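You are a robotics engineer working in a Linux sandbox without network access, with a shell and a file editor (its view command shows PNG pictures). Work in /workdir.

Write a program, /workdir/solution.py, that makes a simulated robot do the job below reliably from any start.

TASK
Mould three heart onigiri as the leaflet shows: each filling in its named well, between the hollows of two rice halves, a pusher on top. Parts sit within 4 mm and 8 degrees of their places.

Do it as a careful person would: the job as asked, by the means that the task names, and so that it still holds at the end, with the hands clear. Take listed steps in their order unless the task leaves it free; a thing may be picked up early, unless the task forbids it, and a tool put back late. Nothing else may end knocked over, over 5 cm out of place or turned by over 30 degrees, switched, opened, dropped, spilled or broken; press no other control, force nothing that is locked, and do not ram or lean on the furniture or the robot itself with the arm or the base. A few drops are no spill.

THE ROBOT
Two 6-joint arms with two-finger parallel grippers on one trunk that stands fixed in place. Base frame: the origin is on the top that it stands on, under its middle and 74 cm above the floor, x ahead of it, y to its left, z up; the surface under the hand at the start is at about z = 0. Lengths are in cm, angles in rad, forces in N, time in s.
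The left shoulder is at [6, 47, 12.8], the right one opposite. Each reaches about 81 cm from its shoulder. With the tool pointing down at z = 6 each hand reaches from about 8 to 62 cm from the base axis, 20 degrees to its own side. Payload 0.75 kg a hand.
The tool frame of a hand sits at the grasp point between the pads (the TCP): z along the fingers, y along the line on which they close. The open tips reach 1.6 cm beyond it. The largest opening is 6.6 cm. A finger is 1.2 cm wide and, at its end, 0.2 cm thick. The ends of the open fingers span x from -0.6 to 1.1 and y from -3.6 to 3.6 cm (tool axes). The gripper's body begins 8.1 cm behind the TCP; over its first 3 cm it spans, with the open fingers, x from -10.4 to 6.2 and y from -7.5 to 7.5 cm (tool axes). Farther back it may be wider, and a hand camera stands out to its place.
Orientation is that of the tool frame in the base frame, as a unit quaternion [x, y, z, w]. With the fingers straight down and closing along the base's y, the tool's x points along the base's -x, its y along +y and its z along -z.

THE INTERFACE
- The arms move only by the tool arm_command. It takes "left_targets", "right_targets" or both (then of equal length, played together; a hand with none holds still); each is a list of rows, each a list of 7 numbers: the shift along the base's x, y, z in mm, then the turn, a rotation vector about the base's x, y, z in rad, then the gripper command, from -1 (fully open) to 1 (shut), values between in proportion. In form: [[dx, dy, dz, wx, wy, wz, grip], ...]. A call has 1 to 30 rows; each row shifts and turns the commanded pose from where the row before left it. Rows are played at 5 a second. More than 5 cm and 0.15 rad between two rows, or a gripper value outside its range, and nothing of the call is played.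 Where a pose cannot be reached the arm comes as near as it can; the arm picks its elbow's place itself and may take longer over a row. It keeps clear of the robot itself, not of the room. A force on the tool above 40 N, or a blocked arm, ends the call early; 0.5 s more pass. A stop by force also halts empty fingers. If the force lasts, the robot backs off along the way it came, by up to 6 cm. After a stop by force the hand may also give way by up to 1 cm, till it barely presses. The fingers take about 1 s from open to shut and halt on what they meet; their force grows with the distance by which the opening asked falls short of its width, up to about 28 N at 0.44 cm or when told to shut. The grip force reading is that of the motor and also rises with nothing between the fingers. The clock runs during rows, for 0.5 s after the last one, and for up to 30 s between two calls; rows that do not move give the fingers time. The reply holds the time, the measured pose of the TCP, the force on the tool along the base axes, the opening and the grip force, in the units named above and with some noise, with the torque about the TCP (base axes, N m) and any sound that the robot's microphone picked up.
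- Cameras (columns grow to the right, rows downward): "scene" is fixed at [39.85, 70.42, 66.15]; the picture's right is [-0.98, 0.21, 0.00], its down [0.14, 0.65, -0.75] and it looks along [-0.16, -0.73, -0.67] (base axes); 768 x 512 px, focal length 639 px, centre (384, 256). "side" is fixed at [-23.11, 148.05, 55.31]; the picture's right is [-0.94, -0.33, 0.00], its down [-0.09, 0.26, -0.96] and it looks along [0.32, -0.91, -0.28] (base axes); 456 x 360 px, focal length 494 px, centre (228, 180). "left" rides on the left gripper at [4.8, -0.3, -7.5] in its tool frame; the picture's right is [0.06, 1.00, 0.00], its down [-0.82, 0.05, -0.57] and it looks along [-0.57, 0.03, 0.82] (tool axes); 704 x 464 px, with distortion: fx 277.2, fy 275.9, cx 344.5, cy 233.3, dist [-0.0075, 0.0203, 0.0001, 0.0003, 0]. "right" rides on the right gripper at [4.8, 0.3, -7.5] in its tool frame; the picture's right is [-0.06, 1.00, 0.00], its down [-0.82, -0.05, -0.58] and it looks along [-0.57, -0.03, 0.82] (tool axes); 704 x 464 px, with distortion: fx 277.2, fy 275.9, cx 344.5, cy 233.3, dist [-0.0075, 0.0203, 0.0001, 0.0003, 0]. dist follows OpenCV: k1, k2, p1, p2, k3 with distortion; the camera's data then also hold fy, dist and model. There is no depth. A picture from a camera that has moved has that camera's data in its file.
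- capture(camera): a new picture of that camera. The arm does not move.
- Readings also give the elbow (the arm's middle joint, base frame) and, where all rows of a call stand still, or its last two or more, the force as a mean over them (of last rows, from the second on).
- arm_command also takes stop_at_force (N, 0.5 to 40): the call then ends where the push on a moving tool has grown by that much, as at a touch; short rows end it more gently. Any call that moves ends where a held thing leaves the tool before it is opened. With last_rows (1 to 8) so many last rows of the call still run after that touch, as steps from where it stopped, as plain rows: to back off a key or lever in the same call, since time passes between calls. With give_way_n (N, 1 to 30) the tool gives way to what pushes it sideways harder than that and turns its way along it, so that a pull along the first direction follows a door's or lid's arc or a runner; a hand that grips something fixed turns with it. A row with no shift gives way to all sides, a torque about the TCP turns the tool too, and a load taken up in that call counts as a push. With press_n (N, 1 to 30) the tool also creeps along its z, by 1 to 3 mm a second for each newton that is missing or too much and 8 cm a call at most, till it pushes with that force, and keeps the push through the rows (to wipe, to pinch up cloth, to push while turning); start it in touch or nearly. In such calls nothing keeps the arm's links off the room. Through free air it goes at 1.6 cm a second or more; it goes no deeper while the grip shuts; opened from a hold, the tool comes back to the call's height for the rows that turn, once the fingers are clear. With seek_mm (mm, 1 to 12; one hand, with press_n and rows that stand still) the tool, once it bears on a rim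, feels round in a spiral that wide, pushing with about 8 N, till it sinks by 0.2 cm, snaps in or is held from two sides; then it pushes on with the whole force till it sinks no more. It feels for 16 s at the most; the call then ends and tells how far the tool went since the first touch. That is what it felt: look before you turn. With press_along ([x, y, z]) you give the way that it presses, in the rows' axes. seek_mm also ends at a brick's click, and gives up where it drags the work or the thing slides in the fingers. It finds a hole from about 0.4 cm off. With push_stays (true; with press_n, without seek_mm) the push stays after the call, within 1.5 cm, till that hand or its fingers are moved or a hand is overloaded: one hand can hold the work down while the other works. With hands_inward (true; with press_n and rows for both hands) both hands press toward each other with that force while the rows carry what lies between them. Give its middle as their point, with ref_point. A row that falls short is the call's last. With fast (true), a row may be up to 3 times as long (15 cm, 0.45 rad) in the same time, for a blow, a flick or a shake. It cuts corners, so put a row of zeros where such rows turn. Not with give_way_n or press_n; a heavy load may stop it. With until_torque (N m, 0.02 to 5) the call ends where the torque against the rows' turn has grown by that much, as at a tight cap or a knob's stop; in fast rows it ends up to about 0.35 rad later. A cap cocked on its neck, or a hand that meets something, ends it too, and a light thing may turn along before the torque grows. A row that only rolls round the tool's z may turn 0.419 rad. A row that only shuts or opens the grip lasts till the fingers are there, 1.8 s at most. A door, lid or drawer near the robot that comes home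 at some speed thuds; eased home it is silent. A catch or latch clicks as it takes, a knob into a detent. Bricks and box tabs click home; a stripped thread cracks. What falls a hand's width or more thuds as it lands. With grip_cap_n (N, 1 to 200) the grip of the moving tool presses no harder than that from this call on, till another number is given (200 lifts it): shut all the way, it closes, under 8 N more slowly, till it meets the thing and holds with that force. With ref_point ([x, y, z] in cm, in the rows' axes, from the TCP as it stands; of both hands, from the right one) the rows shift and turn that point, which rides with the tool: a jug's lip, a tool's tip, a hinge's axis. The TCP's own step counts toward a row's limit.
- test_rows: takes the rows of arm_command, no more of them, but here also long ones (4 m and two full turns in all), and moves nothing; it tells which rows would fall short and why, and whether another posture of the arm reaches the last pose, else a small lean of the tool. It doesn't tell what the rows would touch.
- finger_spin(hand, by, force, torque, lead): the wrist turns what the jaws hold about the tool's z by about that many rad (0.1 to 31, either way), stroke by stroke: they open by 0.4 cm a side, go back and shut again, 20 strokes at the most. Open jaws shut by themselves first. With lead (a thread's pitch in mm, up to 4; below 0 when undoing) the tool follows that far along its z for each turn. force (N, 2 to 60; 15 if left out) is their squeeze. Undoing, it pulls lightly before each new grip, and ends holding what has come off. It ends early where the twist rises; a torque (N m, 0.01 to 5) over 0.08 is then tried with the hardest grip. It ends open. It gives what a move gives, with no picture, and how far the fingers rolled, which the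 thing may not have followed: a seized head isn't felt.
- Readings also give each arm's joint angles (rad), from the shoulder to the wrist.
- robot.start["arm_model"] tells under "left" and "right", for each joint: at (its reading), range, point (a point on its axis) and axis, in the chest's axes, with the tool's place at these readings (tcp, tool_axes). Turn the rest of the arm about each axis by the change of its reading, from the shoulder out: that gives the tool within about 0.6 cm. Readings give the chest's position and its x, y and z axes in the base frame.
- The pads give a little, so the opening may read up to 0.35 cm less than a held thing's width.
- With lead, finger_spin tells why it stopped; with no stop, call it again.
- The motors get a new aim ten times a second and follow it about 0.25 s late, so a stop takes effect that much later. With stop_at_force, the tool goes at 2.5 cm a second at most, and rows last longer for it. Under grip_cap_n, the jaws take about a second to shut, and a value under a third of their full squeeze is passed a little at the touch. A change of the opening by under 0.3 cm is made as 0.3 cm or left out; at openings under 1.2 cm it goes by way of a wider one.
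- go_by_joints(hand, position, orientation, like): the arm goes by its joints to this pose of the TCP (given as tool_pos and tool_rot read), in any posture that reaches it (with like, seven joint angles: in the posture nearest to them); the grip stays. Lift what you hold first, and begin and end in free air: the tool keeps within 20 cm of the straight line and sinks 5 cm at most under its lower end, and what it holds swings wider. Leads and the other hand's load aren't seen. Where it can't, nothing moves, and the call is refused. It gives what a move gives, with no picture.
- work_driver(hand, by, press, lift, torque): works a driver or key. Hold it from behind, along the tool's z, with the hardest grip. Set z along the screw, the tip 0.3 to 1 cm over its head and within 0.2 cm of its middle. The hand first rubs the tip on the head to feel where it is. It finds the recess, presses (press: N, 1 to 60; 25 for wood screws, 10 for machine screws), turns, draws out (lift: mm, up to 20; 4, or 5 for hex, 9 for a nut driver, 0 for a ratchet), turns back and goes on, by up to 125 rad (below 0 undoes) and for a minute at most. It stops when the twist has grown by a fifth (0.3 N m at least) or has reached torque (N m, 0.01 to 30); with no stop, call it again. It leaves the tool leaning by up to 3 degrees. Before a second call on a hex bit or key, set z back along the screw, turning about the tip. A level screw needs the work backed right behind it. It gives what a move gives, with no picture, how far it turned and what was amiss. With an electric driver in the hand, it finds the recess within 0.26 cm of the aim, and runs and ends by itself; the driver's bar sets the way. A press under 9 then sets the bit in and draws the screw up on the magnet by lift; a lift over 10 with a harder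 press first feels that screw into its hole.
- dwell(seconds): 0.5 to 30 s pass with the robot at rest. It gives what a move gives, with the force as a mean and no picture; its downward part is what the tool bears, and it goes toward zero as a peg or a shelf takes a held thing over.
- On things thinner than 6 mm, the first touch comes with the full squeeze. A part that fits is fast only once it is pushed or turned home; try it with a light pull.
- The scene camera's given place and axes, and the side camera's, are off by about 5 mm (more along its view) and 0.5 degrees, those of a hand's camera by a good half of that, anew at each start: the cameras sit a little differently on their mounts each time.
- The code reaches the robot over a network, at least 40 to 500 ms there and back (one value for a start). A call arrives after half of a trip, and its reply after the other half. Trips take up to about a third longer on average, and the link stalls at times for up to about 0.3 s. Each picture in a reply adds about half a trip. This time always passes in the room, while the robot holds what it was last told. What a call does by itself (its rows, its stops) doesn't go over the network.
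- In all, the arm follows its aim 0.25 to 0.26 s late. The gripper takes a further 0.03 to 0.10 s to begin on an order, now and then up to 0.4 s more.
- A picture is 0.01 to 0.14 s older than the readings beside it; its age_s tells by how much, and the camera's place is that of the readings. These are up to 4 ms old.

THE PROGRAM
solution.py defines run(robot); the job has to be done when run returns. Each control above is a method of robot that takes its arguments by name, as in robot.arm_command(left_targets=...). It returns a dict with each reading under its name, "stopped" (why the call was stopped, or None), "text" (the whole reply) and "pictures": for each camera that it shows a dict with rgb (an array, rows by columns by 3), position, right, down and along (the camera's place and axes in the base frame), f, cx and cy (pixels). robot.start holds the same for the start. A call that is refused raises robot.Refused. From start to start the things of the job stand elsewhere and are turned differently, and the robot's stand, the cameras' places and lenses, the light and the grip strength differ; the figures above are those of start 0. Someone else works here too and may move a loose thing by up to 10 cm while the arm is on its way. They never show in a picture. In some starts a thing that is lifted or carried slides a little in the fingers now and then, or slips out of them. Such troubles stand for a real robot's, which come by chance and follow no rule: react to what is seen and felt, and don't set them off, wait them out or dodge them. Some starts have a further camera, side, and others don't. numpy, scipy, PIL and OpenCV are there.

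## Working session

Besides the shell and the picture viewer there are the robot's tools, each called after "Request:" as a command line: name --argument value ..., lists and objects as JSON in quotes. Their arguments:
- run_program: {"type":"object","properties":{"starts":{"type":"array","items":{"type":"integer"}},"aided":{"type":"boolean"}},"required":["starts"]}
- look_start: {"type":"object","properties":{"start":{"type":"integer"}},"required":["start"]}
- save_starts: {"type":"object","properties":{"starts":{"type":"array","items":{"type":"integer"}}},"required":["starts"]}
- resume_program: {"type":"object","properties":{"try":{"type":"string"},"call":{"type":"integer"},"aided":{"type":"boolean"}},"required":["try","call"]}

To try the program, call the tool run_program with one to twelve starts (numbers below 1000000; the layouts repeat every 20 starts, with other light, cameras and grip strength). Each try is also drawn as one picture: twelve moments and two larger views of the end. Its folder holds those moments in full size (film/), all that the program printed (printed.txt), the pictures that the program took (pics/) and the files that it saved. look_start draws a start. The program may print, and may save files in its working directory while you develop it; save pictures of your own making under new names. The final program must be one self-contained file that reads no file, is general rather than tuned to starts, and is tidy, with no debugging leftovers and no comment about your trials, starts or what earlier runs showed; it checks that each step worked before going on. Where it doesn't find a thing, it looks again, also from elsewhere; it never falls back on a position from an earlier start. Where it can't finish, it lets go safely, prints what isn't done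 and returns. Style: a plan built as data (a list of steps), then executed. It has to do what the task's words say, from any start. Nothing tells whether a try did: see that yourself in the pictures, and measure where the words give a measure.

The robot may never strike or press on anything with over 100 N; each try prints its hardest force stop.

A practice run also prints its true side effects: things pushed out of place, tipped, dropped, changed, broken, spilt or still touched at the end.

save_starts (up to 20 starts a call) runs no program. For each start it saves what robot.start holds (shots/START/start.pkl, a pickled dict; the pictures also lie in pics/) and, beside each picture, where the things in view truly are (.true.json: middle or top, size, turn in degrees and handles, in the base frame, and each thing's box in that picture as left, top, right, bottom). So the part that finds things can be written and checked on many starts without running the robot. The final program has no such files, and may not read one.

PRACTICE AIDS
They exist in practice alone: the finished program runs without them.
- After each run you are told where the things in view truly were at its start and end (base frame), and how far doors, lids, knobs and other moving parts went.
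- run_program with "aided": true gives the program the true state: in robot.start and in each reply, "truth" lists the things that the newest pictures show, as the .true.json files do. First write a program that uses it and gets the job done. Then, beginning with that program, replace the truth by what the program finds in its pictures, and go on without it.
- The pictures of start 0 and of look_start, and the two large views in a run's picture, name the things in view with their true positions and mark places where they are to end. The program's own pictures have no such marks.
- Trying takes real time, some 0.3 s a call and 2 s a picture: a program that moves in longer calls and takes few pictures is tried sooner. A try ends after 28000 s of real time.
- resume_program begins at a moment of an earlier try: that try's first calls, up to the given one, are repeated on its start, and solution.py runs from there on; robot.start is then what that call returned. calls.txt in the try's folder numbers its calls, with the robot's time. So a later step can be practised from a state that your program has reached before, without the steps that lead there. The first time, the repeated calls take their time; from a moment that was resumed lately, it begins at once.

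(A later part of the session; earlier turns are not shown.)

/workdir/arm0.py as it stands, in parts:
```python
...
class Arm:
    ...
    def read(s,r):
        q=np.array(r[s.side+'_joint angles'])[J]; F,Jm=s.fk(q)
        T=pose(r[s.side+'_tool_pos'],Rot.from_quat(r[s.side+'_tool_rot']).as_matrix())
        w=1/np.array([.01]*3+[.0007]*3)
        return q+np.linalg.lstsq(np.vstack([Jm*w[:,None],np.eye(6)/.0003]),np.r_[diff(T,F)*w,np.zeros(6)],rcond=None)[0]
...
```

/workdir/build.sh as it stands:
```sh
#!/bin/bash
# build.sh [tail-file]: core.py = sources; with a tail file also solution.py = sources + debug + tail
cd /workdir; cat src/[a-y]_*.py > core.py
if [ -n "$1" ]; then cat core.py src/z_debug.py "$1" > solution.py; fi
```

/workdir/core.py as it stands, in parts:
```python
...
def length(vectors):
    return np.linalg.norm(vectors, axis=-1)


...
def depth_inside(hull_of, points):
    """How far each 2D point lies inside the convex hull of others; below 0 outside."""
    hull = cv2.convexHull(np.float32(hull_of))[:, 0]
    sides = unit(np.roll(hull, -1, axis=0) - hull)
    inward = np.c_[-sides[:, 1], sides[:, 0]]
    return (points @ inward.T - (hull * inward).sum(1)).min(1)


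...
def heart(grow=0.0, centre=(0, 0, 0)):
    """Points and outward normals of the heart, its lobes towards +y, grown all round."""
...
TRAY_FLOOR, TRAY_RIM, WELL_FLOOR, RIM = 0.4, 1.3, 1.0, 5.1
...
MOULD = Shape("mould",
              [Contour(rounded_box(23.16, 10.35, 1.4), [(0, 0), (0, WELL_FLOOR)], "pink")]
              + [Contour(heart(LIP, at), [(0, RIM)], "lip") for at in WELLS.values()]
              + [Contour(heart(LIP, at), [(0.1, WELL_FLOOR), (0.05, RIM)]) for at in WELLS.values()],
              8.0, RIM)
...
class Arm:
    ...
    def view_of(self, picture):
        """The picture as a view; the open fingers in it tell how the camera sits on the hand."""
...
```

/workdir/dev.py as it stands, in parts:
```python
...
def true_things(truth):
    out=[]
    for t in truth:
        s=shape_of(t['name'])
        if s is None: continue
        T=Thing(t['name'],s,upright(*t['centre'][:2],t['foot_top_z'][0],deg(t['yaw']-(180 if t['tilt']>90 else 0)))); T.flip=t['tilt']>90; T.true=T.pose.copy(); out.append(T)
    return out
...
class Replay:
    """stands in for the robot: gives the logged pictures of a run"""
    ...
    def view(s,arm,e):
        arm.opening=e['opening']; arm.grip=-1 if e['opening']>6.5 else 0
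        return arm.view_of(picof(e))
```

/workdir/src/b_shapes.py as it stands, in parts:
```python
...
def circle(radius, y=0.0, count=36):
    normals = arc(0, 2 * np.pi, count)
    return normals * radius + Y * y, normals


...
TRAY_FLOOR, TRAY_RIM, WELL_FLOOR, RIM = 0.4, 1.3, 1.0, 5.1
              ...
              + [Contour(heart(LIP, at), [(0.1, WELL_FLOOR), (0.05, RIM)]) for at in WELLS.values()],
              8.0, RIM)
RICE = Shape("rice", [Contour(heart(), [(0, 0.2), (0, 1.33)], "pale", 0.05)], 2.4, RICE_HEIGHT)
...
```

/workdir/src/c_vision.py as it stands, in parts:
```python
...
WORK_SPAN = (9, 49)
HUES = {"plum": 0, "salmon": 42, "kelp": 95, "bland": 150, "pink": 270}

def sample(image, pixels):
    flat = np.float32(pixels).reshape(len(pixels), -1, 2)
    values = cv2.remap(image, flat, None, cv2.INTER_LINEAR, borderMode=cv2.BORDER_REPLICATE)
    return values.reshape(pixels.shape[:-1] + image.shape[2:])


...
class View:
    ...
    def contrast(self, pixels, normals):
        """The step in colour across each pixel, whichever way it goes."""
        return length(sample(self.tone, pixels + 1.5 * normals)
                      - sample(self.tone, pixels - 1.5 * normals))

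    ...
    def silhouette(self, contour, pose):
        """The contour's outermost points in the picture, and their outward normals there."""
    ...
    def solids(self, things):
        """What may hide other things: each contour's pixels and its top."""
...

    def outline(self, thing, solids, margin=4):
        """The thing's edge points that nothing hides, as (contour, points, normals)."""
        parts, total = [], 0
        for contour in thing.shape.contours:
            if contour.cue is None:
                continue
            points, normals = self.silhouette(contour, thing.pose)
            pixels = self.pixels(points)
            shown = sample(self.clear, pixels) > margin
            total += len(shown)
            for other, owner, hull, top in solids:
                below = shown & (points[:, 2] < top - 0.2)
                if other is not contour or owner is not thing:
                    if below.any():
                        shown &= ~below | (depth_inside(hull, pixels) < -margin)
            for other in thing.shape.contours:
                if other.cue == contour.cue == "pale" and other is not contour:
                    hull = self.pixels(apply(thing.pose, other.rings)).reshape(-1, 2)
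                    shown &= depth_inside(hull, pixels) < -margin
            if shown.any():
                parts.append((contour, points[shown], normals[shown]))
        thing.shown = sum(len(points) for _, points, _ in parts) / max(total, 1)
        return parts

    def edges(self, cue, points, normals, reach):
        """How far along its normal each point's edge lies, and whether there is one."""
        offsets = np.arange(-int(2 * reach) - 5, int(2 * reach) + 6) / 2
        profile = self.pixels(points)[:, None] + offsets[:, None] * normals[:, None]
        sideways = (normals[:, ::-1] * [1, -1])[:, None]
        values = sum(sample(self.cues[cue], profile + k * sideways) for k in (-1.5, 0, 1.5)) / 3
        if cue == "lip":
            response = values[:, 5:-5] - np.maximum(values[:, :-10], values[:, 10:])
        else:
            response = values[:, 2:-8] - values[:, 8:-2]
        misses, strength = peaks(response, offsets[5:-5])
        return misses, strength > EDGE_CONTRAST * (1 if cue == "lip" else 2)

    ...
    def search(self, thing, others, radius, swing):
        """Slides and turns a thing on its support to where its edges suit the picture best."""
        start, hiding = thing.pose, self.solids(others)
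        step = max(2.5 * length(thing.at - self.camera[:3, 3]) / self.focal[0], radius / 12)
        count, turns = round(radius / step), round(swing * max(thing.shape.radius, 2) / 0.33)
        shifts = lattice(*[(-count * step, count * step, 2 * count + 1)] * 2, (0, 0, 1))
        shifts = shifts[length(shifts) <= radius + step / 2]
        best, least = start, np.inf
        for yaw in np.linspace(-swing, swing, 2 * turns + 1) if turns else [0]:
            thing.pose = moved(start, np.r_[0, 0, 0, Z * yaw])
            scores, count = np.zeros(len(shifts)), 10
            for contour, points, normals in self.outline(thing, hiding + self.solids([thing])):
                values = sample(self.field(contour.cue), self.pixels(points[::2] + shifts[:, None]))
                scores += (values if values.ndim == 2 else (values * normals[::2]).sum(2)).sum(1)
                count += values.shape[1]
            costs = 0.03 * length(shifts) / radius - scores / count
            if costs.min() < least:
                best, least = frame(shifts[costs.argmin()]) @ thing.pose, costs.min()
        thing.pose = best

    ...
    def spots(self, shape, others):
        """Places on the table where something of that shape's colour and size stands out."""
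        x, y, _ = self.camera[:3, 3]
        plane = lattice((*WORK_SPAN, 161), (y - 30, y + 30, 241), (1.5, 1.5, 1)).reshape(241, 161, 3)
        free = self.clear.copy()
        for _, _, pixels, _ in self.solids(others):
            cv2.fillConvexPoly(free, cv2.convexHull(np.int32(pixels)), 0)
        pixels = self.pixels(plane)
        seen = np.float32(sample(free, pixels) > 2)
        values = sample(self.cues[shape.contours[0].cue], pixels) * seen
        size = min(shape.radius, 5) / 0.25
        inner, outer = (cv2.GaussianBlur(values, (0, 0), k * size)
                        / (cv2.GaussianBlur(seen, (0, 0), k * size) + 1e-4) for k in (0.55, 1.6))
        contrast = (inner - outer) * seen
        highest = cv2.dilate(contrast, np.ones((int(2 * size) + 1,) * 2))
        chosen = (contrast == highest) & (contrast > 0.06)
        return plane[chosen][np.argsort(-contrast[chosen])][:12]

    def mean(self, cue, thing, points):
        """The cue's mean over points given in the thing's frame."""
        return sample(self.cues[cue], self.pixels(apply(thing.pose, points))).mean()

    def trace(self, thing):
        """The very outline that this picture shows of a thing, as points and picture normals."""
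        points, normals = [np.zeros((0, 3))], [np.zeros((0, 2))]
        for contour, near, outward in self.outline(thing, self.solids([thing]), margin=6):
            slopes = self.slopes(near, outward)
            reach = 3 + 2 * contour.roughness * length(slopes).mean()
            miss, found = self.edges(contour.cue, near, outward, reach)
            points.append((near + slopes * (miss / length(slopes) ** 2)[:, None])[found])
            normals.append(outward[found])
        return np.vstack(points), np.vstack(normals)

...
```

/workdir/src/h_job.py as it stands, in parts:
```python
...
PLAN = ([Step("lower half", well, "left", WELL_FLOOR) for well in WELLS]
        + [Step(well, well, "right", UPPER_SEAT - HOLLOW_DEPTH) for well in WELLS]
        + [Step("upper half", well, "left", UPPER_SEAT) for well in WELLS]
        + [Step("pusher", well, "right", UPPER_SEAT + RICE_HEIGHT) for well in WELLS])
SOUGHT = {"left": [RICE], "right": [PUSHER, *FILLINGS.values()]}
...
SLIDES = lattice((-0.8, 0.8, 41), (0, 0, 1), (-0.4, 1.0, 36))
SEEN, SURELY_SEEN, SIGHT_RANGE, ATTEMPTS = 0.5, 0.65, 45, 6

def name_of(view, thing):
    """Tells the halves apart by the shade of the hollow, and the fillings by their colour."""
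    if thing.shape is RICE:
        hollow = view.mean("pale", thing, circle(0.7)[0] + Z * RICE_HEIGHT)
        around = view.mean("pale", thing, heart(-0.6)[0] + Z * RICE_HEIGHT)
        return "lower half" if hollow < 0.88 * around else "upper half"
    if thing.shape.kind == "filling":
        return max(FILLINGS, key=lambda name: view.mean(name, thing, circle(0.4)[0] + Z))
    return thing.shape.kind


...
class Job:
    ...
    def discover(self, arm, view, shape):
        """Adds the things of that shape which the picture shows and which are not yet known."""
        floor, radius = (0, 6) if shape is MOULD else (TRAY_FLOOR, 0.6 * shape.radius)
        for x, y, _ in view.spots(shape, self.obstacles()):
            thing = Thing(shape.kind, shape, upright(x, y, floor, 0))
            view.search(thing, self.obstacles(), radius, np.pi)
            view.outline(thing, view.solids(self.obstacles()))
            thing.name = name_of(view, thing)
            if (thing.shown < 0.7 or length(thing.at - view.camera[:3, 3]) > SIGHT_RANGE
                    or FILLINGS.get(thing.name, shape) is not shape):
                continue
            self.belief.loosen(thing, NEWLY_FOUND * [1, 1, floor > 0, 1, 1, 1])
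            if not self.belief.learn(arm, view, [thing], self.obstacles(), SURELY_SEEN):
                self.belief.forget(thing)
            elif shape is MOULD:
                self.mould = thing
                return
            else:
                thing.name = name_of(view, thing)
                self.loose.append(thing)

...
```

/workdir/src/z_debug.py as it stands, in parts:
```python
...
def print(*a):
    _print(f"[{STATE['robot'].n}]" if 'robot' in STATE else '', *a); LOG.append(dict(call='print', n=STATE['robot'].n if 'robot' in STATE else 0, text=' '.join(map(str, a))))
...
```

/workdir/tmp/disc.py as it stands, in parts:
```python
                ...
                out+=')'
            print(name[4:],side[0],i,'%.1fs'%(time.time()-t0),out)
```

```bash
cd /workdir; python3 - <<'E'
c=open('src/c_vision.py').read()
i=c.index('    def outline('); j=c.index('    def edges(')
c=c[:i]+'''    def outline(self, thing, solids, margin=4):
        """The thing's edge points that nothing hides, as (contour, points, normals)."""
        parts, total, own = [], 0, self.solids([thing])
        for contour in thing.shape.contours:
            if contour.cue is None:
                continue
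            points, normals = self.silhouette(contour, thing.pose)
            pixels, shown = self.pixels(points), np.ones(len(points), bool)
            for other, _, hull, top in own:
                if other is not contour:
                    behind = (points[:, 2] < top - 0.2) | (other.cue == contour.cue)
                    shown &= ~behind | (depth_inside(hull, pixels) < -margin)
            total += shown.sum()
            shown &= sample(self.clear, pixels) > margin
            for _, owner, hull, top in solids:
                behind = shown & (points[:, 2] < top - 0.2)
                if owner is not thing and behind.any():
                    shown &= ~behind | (depth_inside(hull, pixels) < -margin)
            if shown.any():
                parts.append((contour, points[shown], normals[shown]))
        thing.shown = sum(len(points) for _, points, _ in parts) / max(total, 1)
        return parts

'''+c[j:]
c=c.replace('self.outline(thing, hiding + self.solids([thing]))','self.outline(thing, hiding)').replace('self.outline(thing, self.solids([thing]), margin=6)','self.outline(thing, [], margin=6)')
c=c.replace('        return plane[chosen]','        self.dog=np.sort(contrast[chosen])[::-1]\n        return plane[chosen]')
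open('src/c_vision.py','w').write(c)
h=open('src/h_job.py').read()
h=h.replace('heart(-0.6)[0]','0.72 * heart()[0]').replace('thing.shown < 0.7','thing.shown < 0.55')
open('src/h_job.py','w').write(h)
E
./build.sh; sed -i 's/heart(-0.6)\[0\]/0.72*heart()[0]/' tmp/disc.py; cat > tmp/dog.py <<'E'
from dev import *
import sys
ims=[]
for name in sys.argv[1:]:
    R=Replay(name); J=Job(R,PLAN)
    for arm in J.arms.values(): arm.view_of(R.start['pictures'][arm.side])
    st=[(i,e) for i,e in enumerate(R.caps) if 'station' in e['where']]
    for side in ('left','right'):
        arm=J.arms[side]
        for i,e in [x for x in st if x[1]['side']==side][:2]:
            v=R.view(arm,e); T=true_things([t for t in e['r']['truth'] if 'foot_top_z' in t]); M=[t for t in T if t.shape is MOULD]; out=''
            for sh in [MOULD]+SOUGHT[side]:
                S=v.spots(sh,[] if sh is MOULD else M); good=np.array([any(t.shape is sh and length((t.at-p)[:2])<max(2.5,sh.radius*.8) for t in T) for p in S],bool); d=v.dog[:len(S)]
                out+=' | %s T%s F%s'%(sh.contours[0].cue,d[good][[0,-1]] if good.any() else '',d[~good][:2])
            print(name[9:],side[0],i,out)
E
python3 tmp/dog.py 006_start{0,1,2,4,8,16}
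```

```text
0 l 0  | pink T F[0.18 0.06] | pale T[0.35 0.17] F[0.19 0.16]
0 l 1  | pink T F[0.08] | pale T[0.39 0.19] F[0.13 0.1 ]
0 r 42  | pink T[0.13 0.12] F[0.06] | pale T F[0.37 0.3 ] | plum T[0.57 0.57] F[0.5  0.36] | salmon T[0.52 0.52] F[0.44 0.35] | kelp T[0.24 0.24] F[0.17 0.13]
0 r 43  | pink T F[0.14 0.06] | pale T[0.41 0.31] F[0.27 0.19] | plum T[0.5 0.5] F[0.34 0.32] | salmon T[0.34 0.34] F[0.4  0.34] | kelp T[0.21 0.21] F[0.13 0.1 ]
1 l 0  | pink T[0.21 0.21] F[] | pale T[0.36 0.15] F[0.23 0.16]
1 l 1  | pink T F[0.08] | pale T[0.4 0.2] F[0.15 0.11]
1 r 49  | pink T[0.14 0.14] F[] | pale T[0.33 0.23] F[0.23 0.18] | plum T[0.52 0.52] F[0.45 0.27] | salmon T[0.48 0.48] F[0.39 0.27] | kelp T[0.22 0.22] F[0.17 0.14]
1 r 50  | pink T F[0.15 0.14] | pale T[0.42 0.28] F[0.34 0.32] | plum T[0.55 0.55] F[0.4  0.38] | salmon T[0.42 0.42] F[0.44 0.37] | kelp T[0.22 0.22] F[0.15 0.11]
2 l 0  | pink T F[0.21 0.06] | pale T[0.37 0.17] F[0.17 0.17]
2 l 1  | pink T F[0.1] | pale T[0.46 0.19] F[0.14 0.12]
2 r 43  | pink T[0.15 0.13] F[] | pale T[0.27 0.21] F[0.2  0.13] | plum T[0.53 0.53] F[0.49 0.33] | salmon T[0.53 0.53] F[0.42 0.32] | kelp T[0.24 0.24] F[0.2  0.14]
2 r 44  | pink T F[0.16 0.08] | pale T[0.32 0.22] F[0.17 0.14] | plum T[0.58 0.58] F[0.43 0.39] | salmon T[0.45 0.45] F[0.46 0.38] | kelp T[0.24 0.24] F[0.16 0.11]
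4 l 0  | pink T F[0.19] | pale T[0.34 0.14] F[0.3  0.13]
4 l 1  | pink T F[0.09] | pale T[0.38 0.17] F[0.11 0.09]
4 r 48  | pink T[0.14 0.14] F[] | pale T[0.33 0.24] F[0.2  0.15] | plum T[0.49 0.49] F[0.42 0.29] | salmon T[0.44 0.44] F[0.38 0.24] | kelp T[0.21 0.21] F[0.15 0.11]
4 r 49  | pink T F[0.15 0.13] | pale T[0.32 0.25] F[0.23 0.23] | plum T[0.52 0.52] F[0.37 0.32] | salmon T[0.38 0.38] F[0.41 0.34] | kelp T[0.22 0.22] F[0.14 0.13]
8 l 0  | pink T[0.21 0.21] F[] | pale T[0.37 0.17] F[0.15 0.13]
8 l 1  | pink T F[0.08] | pale T[0.43 0.21] F[0.14 0.14]
8 r 52  | pink T[0.15 0.15] F[0.06] | pale T F[0.35 0.29] | plum T F[0.54 0.48] | salmon T[0.5 0.5] F[0.42 0.35] | kelp T F[0.23 0.18]
8 r 53  | pink T F[0.12] | pale T[0.35 0.31] F[0.17 0.17] | plum T[0.55 0.55] F[0.39 0.35] | salmon T[0.39 0.39] F[0.43 0.35] | kelp T[0.23 0.23] F[0.12 0.1 ]
16 l 0  | pink T[0.22 0.22] F[0.11 0.08] | pale T[0.42 0.15] F[0.18 0.16]
16 l 1  | pink T F[0.09] | pale T[0.45 0.22] F[0.1 0.1]
16 r 46  | pink T[0.16 0.16] F[] | pale T[0.26 0.18] F[0.17 0.13] | plum T[0.51 0.51] F[0.44 0.37] | salmon T[0.48 0.48] F[0.38 0.36] | kelp T[0.2 0.2] F[0.18 0.11]
16 r 47  | pink T F[0.12 0.07] | pale T[0.45 0.29] F[0.2  0.16] | plum T[0.55 0.55] F[0.44 0.23] | salmon T[0.45 0.45] F[0.43 0.27] | kelp T[0.22 0.22] F[0.14 0.14]
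```

```bash
cd /workdir; python3 - <<'E'
c=open('src/c_vision.py').read()
i=c.index('        seen = np.float32(sample(free'); j=c.index('    def mean(')
c=c[:i]+'''        seen = np.float32(sample(free, pixels) > 2)
        values = sample(self.cues[shape.contours[0].cue], pixels) * seen
        size, reach = min(shape.radius, 8) / 0.25, int((1.2 * shape.radius + 0.9) / 0.25)
        values, weights = (cv2.GaussianBlur(image, (0, 0), 0.3 * size) for image in (values, seen))
        values = np.where(seen, values / (weights + 1e-4), -9).astype(np.float32)
        ring = cv2.circle(np.zeros((2 * reach + 1,) * 2, np.uint8), (reach, reach), reach, 1)
        contrast = values - cv2.dilate(values, ring)
        chosen = (contrast > 0.08) & (contrast == cv2.dilate(contrast, np.ones((reach, reach))))
        self.dog=np.sort(contrast[chosen])[::-1]
        return plane[chosen][np.argsort(-contrast[chosen])][:10]

'''+c[j:]
open('src/c_vision.py','w').write(c)
b=open('src/b_shapes.py').read().replace('8.0, RIM)','11.0, RIM)'); open('src/b_shapes.py','w').write(b)
E
./build.sh; sed -i 's/max(2.5,sh.radius\*.8)/max(3.5,sh.radius*.6)/' tmp/dog.py; python3 tmp/dog.py 006_start{0,1,2,4,8,16}
```

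```text
0 l 0  | pink T[0.21 0.21] F[] | pale T[0.49 0.18] F[0.1  0.09]
0 l 1  | pink T F[] | pale T[0.62 0.23] F[]
0 r 42  | pink T[0.11 0.11] F[] | pale T[0.41 0.24] F[0.16 0.15] | plum T[0.79 0.79] F[0.72 0.22] | salmon T[0.75 0.75] F[0.62 0.42] | kelp T[0.38 0.38] F[0.26]
0 r 43  | pink T F[] | pale T[0.59 0.47] F[] | plum T[0.79 0.79] F[0.43 0.26] | salmon T[0.46 0.46] F[0.64 0.45] | kelp T[0.34 0.34] F[0.18]
1 l 0  | pink T[0.24 0.24] F[] | pale T[0.45 0.15] F[0.2  0.15]
1 l 1  | pink T F[] | pale T[0.64 0.27] F[]
1 r 49  | pink T[0.12 0.12] F[] | pale T[0.31 0.16] F[0.13 0.1 ] | plum T[0.75 0.75] F[0.6  0.16] | salmon T[0.65 0.65] F[0.58 0.35] | kelp T[0.35 0.35] F[0.25 0.08]
1 r 50  | pink T F[] | pale T[0.58 0.47] F[] | plum T[0.9 0.9] F[0.58 0.32] | salmon T[0.61 0.61] F[0.73 0.52] | kelp T[0.36 0.36] F[0.19]
2 l 0  | pink T[0.24 0.24] F[] | pale T[0.54 0.19] F[0.13 0.11]
2 l 1  | pink T F[] | pale T[0.75 0.22] F[0.1  0.09]
2 r 43  | pink T[0.14 0.14] F[] | pale T[0.3  0.15] F[0.14 0.13] | plum T[0.77 0.77] F[0.69 0.18] | salmon T[0.75 0.75] F[0.61 0.4 ] | kelp T[0.37 0.37] F[0.29]
2 r 44  | pink T F[] | pale T[0.45 0.32] F[] | plum T[0.92 0.92] F[0.63 0.29] | salmon T[0.67 0.67] F[0.75 0.51] | kelp T[0.4 0.4] F[0.21]
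4 l 0  | pink T[0.2 0.2] F[] | pale T[0.45 0.16] F[0.29 0.22]
4 l 1  | pink T F[] | pale T[0.6 0.2] F[]
4 r 48  | pink T[0.15 0.15] F[] | pale T[0.36 0.18] F[0.13 0.13] | plum T[0.71 0.71] F[0.57 0.15] | salmon T[0.6 0.6] F[0.56 0.34] | kelp T[0.34 0.34] F[0.21]
4 r 49  | pink T F[] | pale T[0.48 0.39] F[] | plum T[0.86 0.86] F[0.52 0.35] | salmon T[0.54 0.54] F[0.7  0.47] | kelp T[0.36 0.36] F[0.16]
8 l 0  | pink T[0.24 0.24] F[] | pale T[0.5  0.19] F[0.17 0.12]
8 l 1  | pink T F[] | pale T[0.71 0.24] F[]
8 r 52  | pink T[0.13 0.13] F[] | pale T[0.41 0.19] F[0.12 0.11] | plum T[0.78 0.78] F[0.68 0.29] | salmon T[0.72 0.72] F[0.61 0.37] | kelp T[0.37 0.37] F[0.26]
8 r 53  | pink T F[] | pale T[0.57 0.46] F[] | plum T[0.85 0.85] F[0.54 0.3 ] | salmon T[0.55 0.55] F[0.69 0.51] | kelp T[0.39 0.39] F[0.16]
16 l 0  | pink T[0.2 0.2] F[] | pale T[0.67 0.31] F[0.12 0.1 ]
16 l 1  | pink T F[] | pale T[0.74 0.26] F[0.08]
16 r 46  | pink T[0.12 0.12] F[] | pale T[0.25 0.19] F[0.16 0.14] | plum T[0.77 0.77] F[0.6  0.16] | salmon T[0.65 0.65] F[0.58 0.29] | kelp T[0.32 0.32] F[0.26 0.1 ]
16 r 47  | pink T F[0.09] | pale T[0.64 0.49] F[0.14 0.09] | plum T[0.9 0.9] F[0.65 0.26] | salmon T[0.66 0.66] F[0.71 0.46] | kelp T[0.38 0.38] F[0.21]
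```

```bash
cd /workdir; sed -i 's/"pink": 270/"pink": 290/; /self.dog=/d' src/c_vision.py; python3 - <<'E'
h=open('src/h_job.py').read()
h=h.replace("SEEN, SURELY_SEEN, SIGHT_RANGE, ATTEMPTS = 0.5, 0.65, 45, 6","SEEN, SIGHT_RANGE, ATTEMPTS = 0.5, 45, 6")
h=h.replace("floor, radius = (0, 6) if shape is MOULD else (TRAY_FLOOR, 0.6 * shape.radius)","floor, radius, needed = (0, 6, 0.6) if shape is MOULD else (TRAY_FLOOR, shape.radius, 0.85)").replace("SURELY_SEEN","needed")
open('src/h_job.py','w').write(h)
E
./build.sh; sed -i "s/            print(name\[4:\]/            if side=='right' and i==[x for x in st if x[1]['side']==side][0][0] or i==0: ims.append(draw(v,J.obstacles(),2,pic=picof(e))[:460,380:1060])\n            print(name[4:]/; s/^import sys/import sys; ims=[]/" tmp/disc.py; echo "save('v',grid([ims[k] for k in (0,3,7,10)],2))" >> tmp/disc.py; python3 tmp/disc.py 006_start{0,1,2,4,8,16}
```

```text
start0 l 0 3.0s  up(0.3 -1 s0.97 h1.00) up(0.4 0 s1.00 h1.01) lo(0.4 0 s0.98 h0.81) up(0.5 -1 s0.97 h1.01) lo(0.5 0 s1.00 h0.70) lo(0.4 0 s0.98 h0.78) mo(0.7 0 s0.76)
start0 l 1 0.2s  up(0.4 0 s1.00 h1.01) up(0.4 0 s1.00 h1.01) lo(0.3 0 s0.96 h0.82) up(0.4 0 s1.00 h1.01) lo(0.4 0 s1.00 h0.73) lo(0.3 0 s1.00 h0.80) mo(0.3 0 s0.76)
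start0 l 2 0.2s  up(0.4 0 s1.00 h1.01) up(0.4 0 s1.00 h1.00) lo(0.3 0 s0.98 h0.79) up(0.4 0 s1.00 h1.01) lo(0.4 0 s1.00 h0.70) lo(0.3 0 s0.98 h0.78) mo(0.3 0 s0.76)
start0 r 42 2.5s  pu(0.6 0 s1.00) pu(0.6 0 s1.00) pu(0.6 0 s1.00) pl(0.5 7 s1.00) sa(0.4 -5 s1.00) ke(0.5 41 s1.00) mo(0.3 0 s0.81)
start0 r 43 1.2s  pu(0.6 0 s1.00) pu(0.5 0 s1.00) pu(0.5 0 s1.00) pl(0.5 5 s1.00) sa(0.5 -3 s1.00) ke(0.5 42 s1.00) mo(0.3 0 s0.81)
start0 r 44 0.9s  pu(0.6 0 s1.00) pu(0.5 0 s1.00) pu(0.5 0 s1.00) pl(0.5 4 s1.00) sa(0.5 -2 s1.00) ke(0.5 43 s1.00) mo(0.4 0 s0.94)
start1 l 0 3.0s  up(0.3 0 s0.97 h1.01) up(0.3 0 s0.98 h1.01) up(0.4 0 s0.95 h1.01) lo(0.3 0 s0.98 h0.80) lo(0.4 0 s0.97 h0.70) lo(0.3 0 s1.00 h0.77) mo(0.4 0 s0.87)
start1 l 1 0.2s  up(0.3 0 s1.00 h1.00) up(0.2 0 s1.00 h1.00) up(0.2 0 s1.00 h1.00) lo(0.3 0 s0.98 h0.81) lo(0.3 0 s1.00 h0.71) lo(0.3 0 s1.00 h0.75) mo(0.4 0 s0.87)
start1 l 2 0.3s  up(0.2 0 s1.00 h1.01) up(0.2 0 s1.00 h1.01) up(0.3 0 s1.00 h1.01) lo(0.3 0 s1.00 h0.78) lo(0.3 0 s1.00 h0.69) lo(0.3 0 s1.00 h0.77) mo(0.4 0 s0.87)
start1 r 49 2.1s  pu(0.4 0 s1.00) pu(0.4 0 s1.00) pu(0.5 0 s1.00) pl(0.5 4 s1.00) sa(0.4 -4 s1.00) ke(0.5 13 s1.00) mo(0.5 0 s0.63)
start1 r 50 1.0s  pu(0.4 0 s1.00) pu(0.3 0 s1.00) pu(0.3 0 s1.00) pl(0.4 2 s1.00) sa(0.4 -3 s1.00) ke(0.4 12 s1.00) mo(0.4 0 s0.63)
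start1 r 51 0.8s  pu(0.4 0 s1.00) pu(0.4 0 s1.00) pu(0.4 0 s1.00) pl(0.4 1 s1.00) sa(0.5 -2 s1.00) ke(0.4 9 s1.00) mo(0.4 0 s0.63)
start2 l 0 3.8s  up(1.3 2 s0.97 h1.01) up(1.3 2 s1.00 h1.01) lo(1.0 2 s1.00 h0.77) up(1.4 2 s1.00 h1.01) lo(1.1 3 s0.97 h0.65) lo(1.0 2 s1.00 h0.67) mo(0.3 2 s0.95)
start2 l 1 0.3s  up(1.0 0 s0.98 h1.01) up(1.0 0 s1.00 h1.01) lo(1.0 0 s0.96 h0.80) up(1.0 0 s1.00 h1.00) lo(1.0 1 s1.00 h0.70) lo(1.0 0 s1.00 h0.78) mo(0.8 0 s0.95)
start2 l 2 0.2s  up(1.0 0 s1.00 h0.84) up(1.0 0 s1.00 h1.01) lo(1.0 0 s0.98 h0.77) up(1.0 0 s1.00 h1.00) lo(1.0 0 s1.00 h0.69) lo(1.0 0 s0.98 h0.75) mo(0.8 0 s0.95)
start2 r 43 2.4s  pu(0.5 0 s1.00) pu(0.5 0 s1.00) pu(0.6 0 s1.00) pl(0.6 6 s1.00) sa(0.5 -7 s1.00) ke(0.7 46 s1.00) mo(0.8 0 s0.87)
start2 r 44 1.2s  pu(0.7 0 s1.00) pu(0.6 0 s1.00) pu(0.6 0 s1.00) pl(0.7 3 s1.00) sa(0.6 -5 s1.00) ke(0.7 47 s1.00) mo(0.8 0 s0.87)
start2 r 45 1.3s  pu(0.8 0 s1.00) pu(0.6 0 s1.00) pu(0.7 0 s1.00) pl(0.7 1 s1.00) sa(0.7 -4 s1.00) ke(0.8 48 s1.00) mo(0.9 0 s0.91)
start4 l 0 3.7s  up(1.0 -2 s0.97 h1.00) up(1.1 -2 s1.00 h1.01) lo(0.6 -3 s0.98 h0.82) up(1.3 -1 s0.97 h1.01) lo(0.9 -2 s1.00 h0.67) lo(0.6 -2 s1.00 h0.76) mo(0.8 -2 s0.87)
start4 l 1 0.2s  up(0.7 0 s1.00 h1.01) up(0.7 0 s1.00 h0.99) lo(0.7 0 s0.98 h0.81) up(0.7 0 s1.00 h1.00) lo(0.6 0 s1.00 h0.70) lo(0.7 0 s1.00 h0.77) mo(0.6 0 s0.87)
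start4 l 2 0.2s  up(0.7 0 s1.00 h1.07) up(0.7 0 s1.00 h1.00) lo(0.7 0 s0.98 h0.80) up(0.7 0 s1.00 h1.01) lo(0.6 0 s1.00 h0.71) lo(0.7 0 s0.98 h0.76) mo(0.6 0 s0.87)
start4 r 48 3.4s  pu(0.3 0 s1.00) pu(0.3 0 s1.00) pu(0.3 -1 s1.00) pl(0.2 6 s1.00) sa(0.1 -1 s1.00) ke(0.3 20 s1.00) mo(0.3 -1 s0.50)
start4 r 49 0.8s  pu(0.2 0 s1.00) pu(0.2 0 s1.00) pu(0.2 0 s1.00) pl(0.1 4 s1.00) sa(0.1 0 s1.00) ke(0.2 20 s1.00) mo(0.2 0 s0.50)
start4 r 50 1.2s  pu(0.1 0 s1.00) pu(0.2 0 s1.00) pu(0.2 0 s1.00) pl(0.1 3 s1.00) sa(0.0 0 s1.00) ke(0.2 18 s1.00) mo(0.2 0 s1.00)
start8 l 0 2.9s  up(0.9 1 s0.97 h1.00) up(0.8 2 s1.00 h1.00) lo(0.6 1 s1.00 h0.81) up(0.9 1 s0.97 h1.01) lo(0.7 2 s0.95 h0.70) lo(0.6 1 s1.00 h0.76) mo(0.2 1 s0.72)
start8 l 1 0.2s  up(0.4 0 s1.00 h1.01) up(0.4 1 s1.00 h1.00) lo(0.2 0 s0.97 h0.81) up(0.4 0 s1.00 h1.00) lo(0.5 0 s0.98 h0.73) lo(0.4 0 s0.98 h0.79) mo(0.2 0 s0.72)
start8 l 2 0.2s  up(0.4 0 s1.00 h1.31) up(0.4 1 s1.00 h1.00) lo(0.3 0 s0.98 h0.80) up(0.4 0 s1.00 h1.01) lo(0.5 0 s0.98 h0.68) lo(0.4 0 s1.00 h0.77) mo(0.2 0 s0.72)
start8 r 52 2.2s  pu(0.0 0 s1.00) pu(0.1 0 s1.00) pu(0.2 0 s1.00) pl(0.1 6 s1.00) sa(0.0 -7 s1.00) ke(0.1 11 s1.00) mo(0.2 0 s0.76)
start8 r 53 0.8s  pu(0.1 0 s1.00) pu(0.1 0 s1.00) pu(0.1 0 s1.00) pl(0.1 4 s1.00) sa(0.1 -5 s1.00) ke(0.0 10 s1.00) mo(0.2 0 s0.76)
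start8 r 54 0.6s  pu(0.1 0 s1.00) pu(0.1 0 s1.00) pu(0.1 0 s1.00) pl(0.1 3 s1.00) sa(0.1 -5 s1.00) ke(0.1 7 s1.00) mo(0.2 0 s0.76)
start16 l 0 2.7s  up(0.5 0 s0.98 h1.02) up(0.5 0 s0.98 h1.01) up(0.6 0 s0.95 h1.00) lo(0.5 0 s1.00 h0.73) lo(0.5 0 s1.00 h0.67) mo(0.3 0 s0.99)
start16 l 1 0.2s  up(0.4 0 s0.98 h1.01) up(0.4 0 s1.00 h1.01) up(0.4 0 s1.00 h1.00) lo(0.5 0 s0.98 h0.91) lo(0.5 0 s1.00 h0.76) mo(0.4 0 s0.99)
start16 l 2 0.2s  up(0.4 0 s1.00 h1.15) up(0.4 0 s1.00 h1.00) up(0.4 0 s1.00 h1.01) lo(0.5 0 s0.98 h0.80) lo(0.5 0 s1.00 h0.73) lo(0.5 0 s0.97 h0.81) mo(0.5 0 s0.99)
start16 r 46 1.8s  pu(0.4 0 s1.00) pu(0.3 0 s1.00) pu(0.5 -1 s1.00) pl(0.2 2 s1.00) sa(0.2 -11 s1.00) ke(0.2 16 s1.00) mo(0.2 0 s0.85)
start16 r 47 0.9s  pu(0.2 0 s1.00) pu(0.2 0 s1.00) pu(0.2 0 s1.00) pl(0.2 0 s1.00) sa(0.1 -9 s1.00) ke(0.1 14 s1.00) mo(0.2 0 s0.85)
start16 r 48 0.8s  pu(0.2 0 s1.00) pu(0.2 0 s1.00) pu(0.2 0 s1.00) pl(0.2 0 s1.00) sa(0.2 -9 s1.00) ke(0.1 12 s1.00) mo(0.2 0 s0.91)
```

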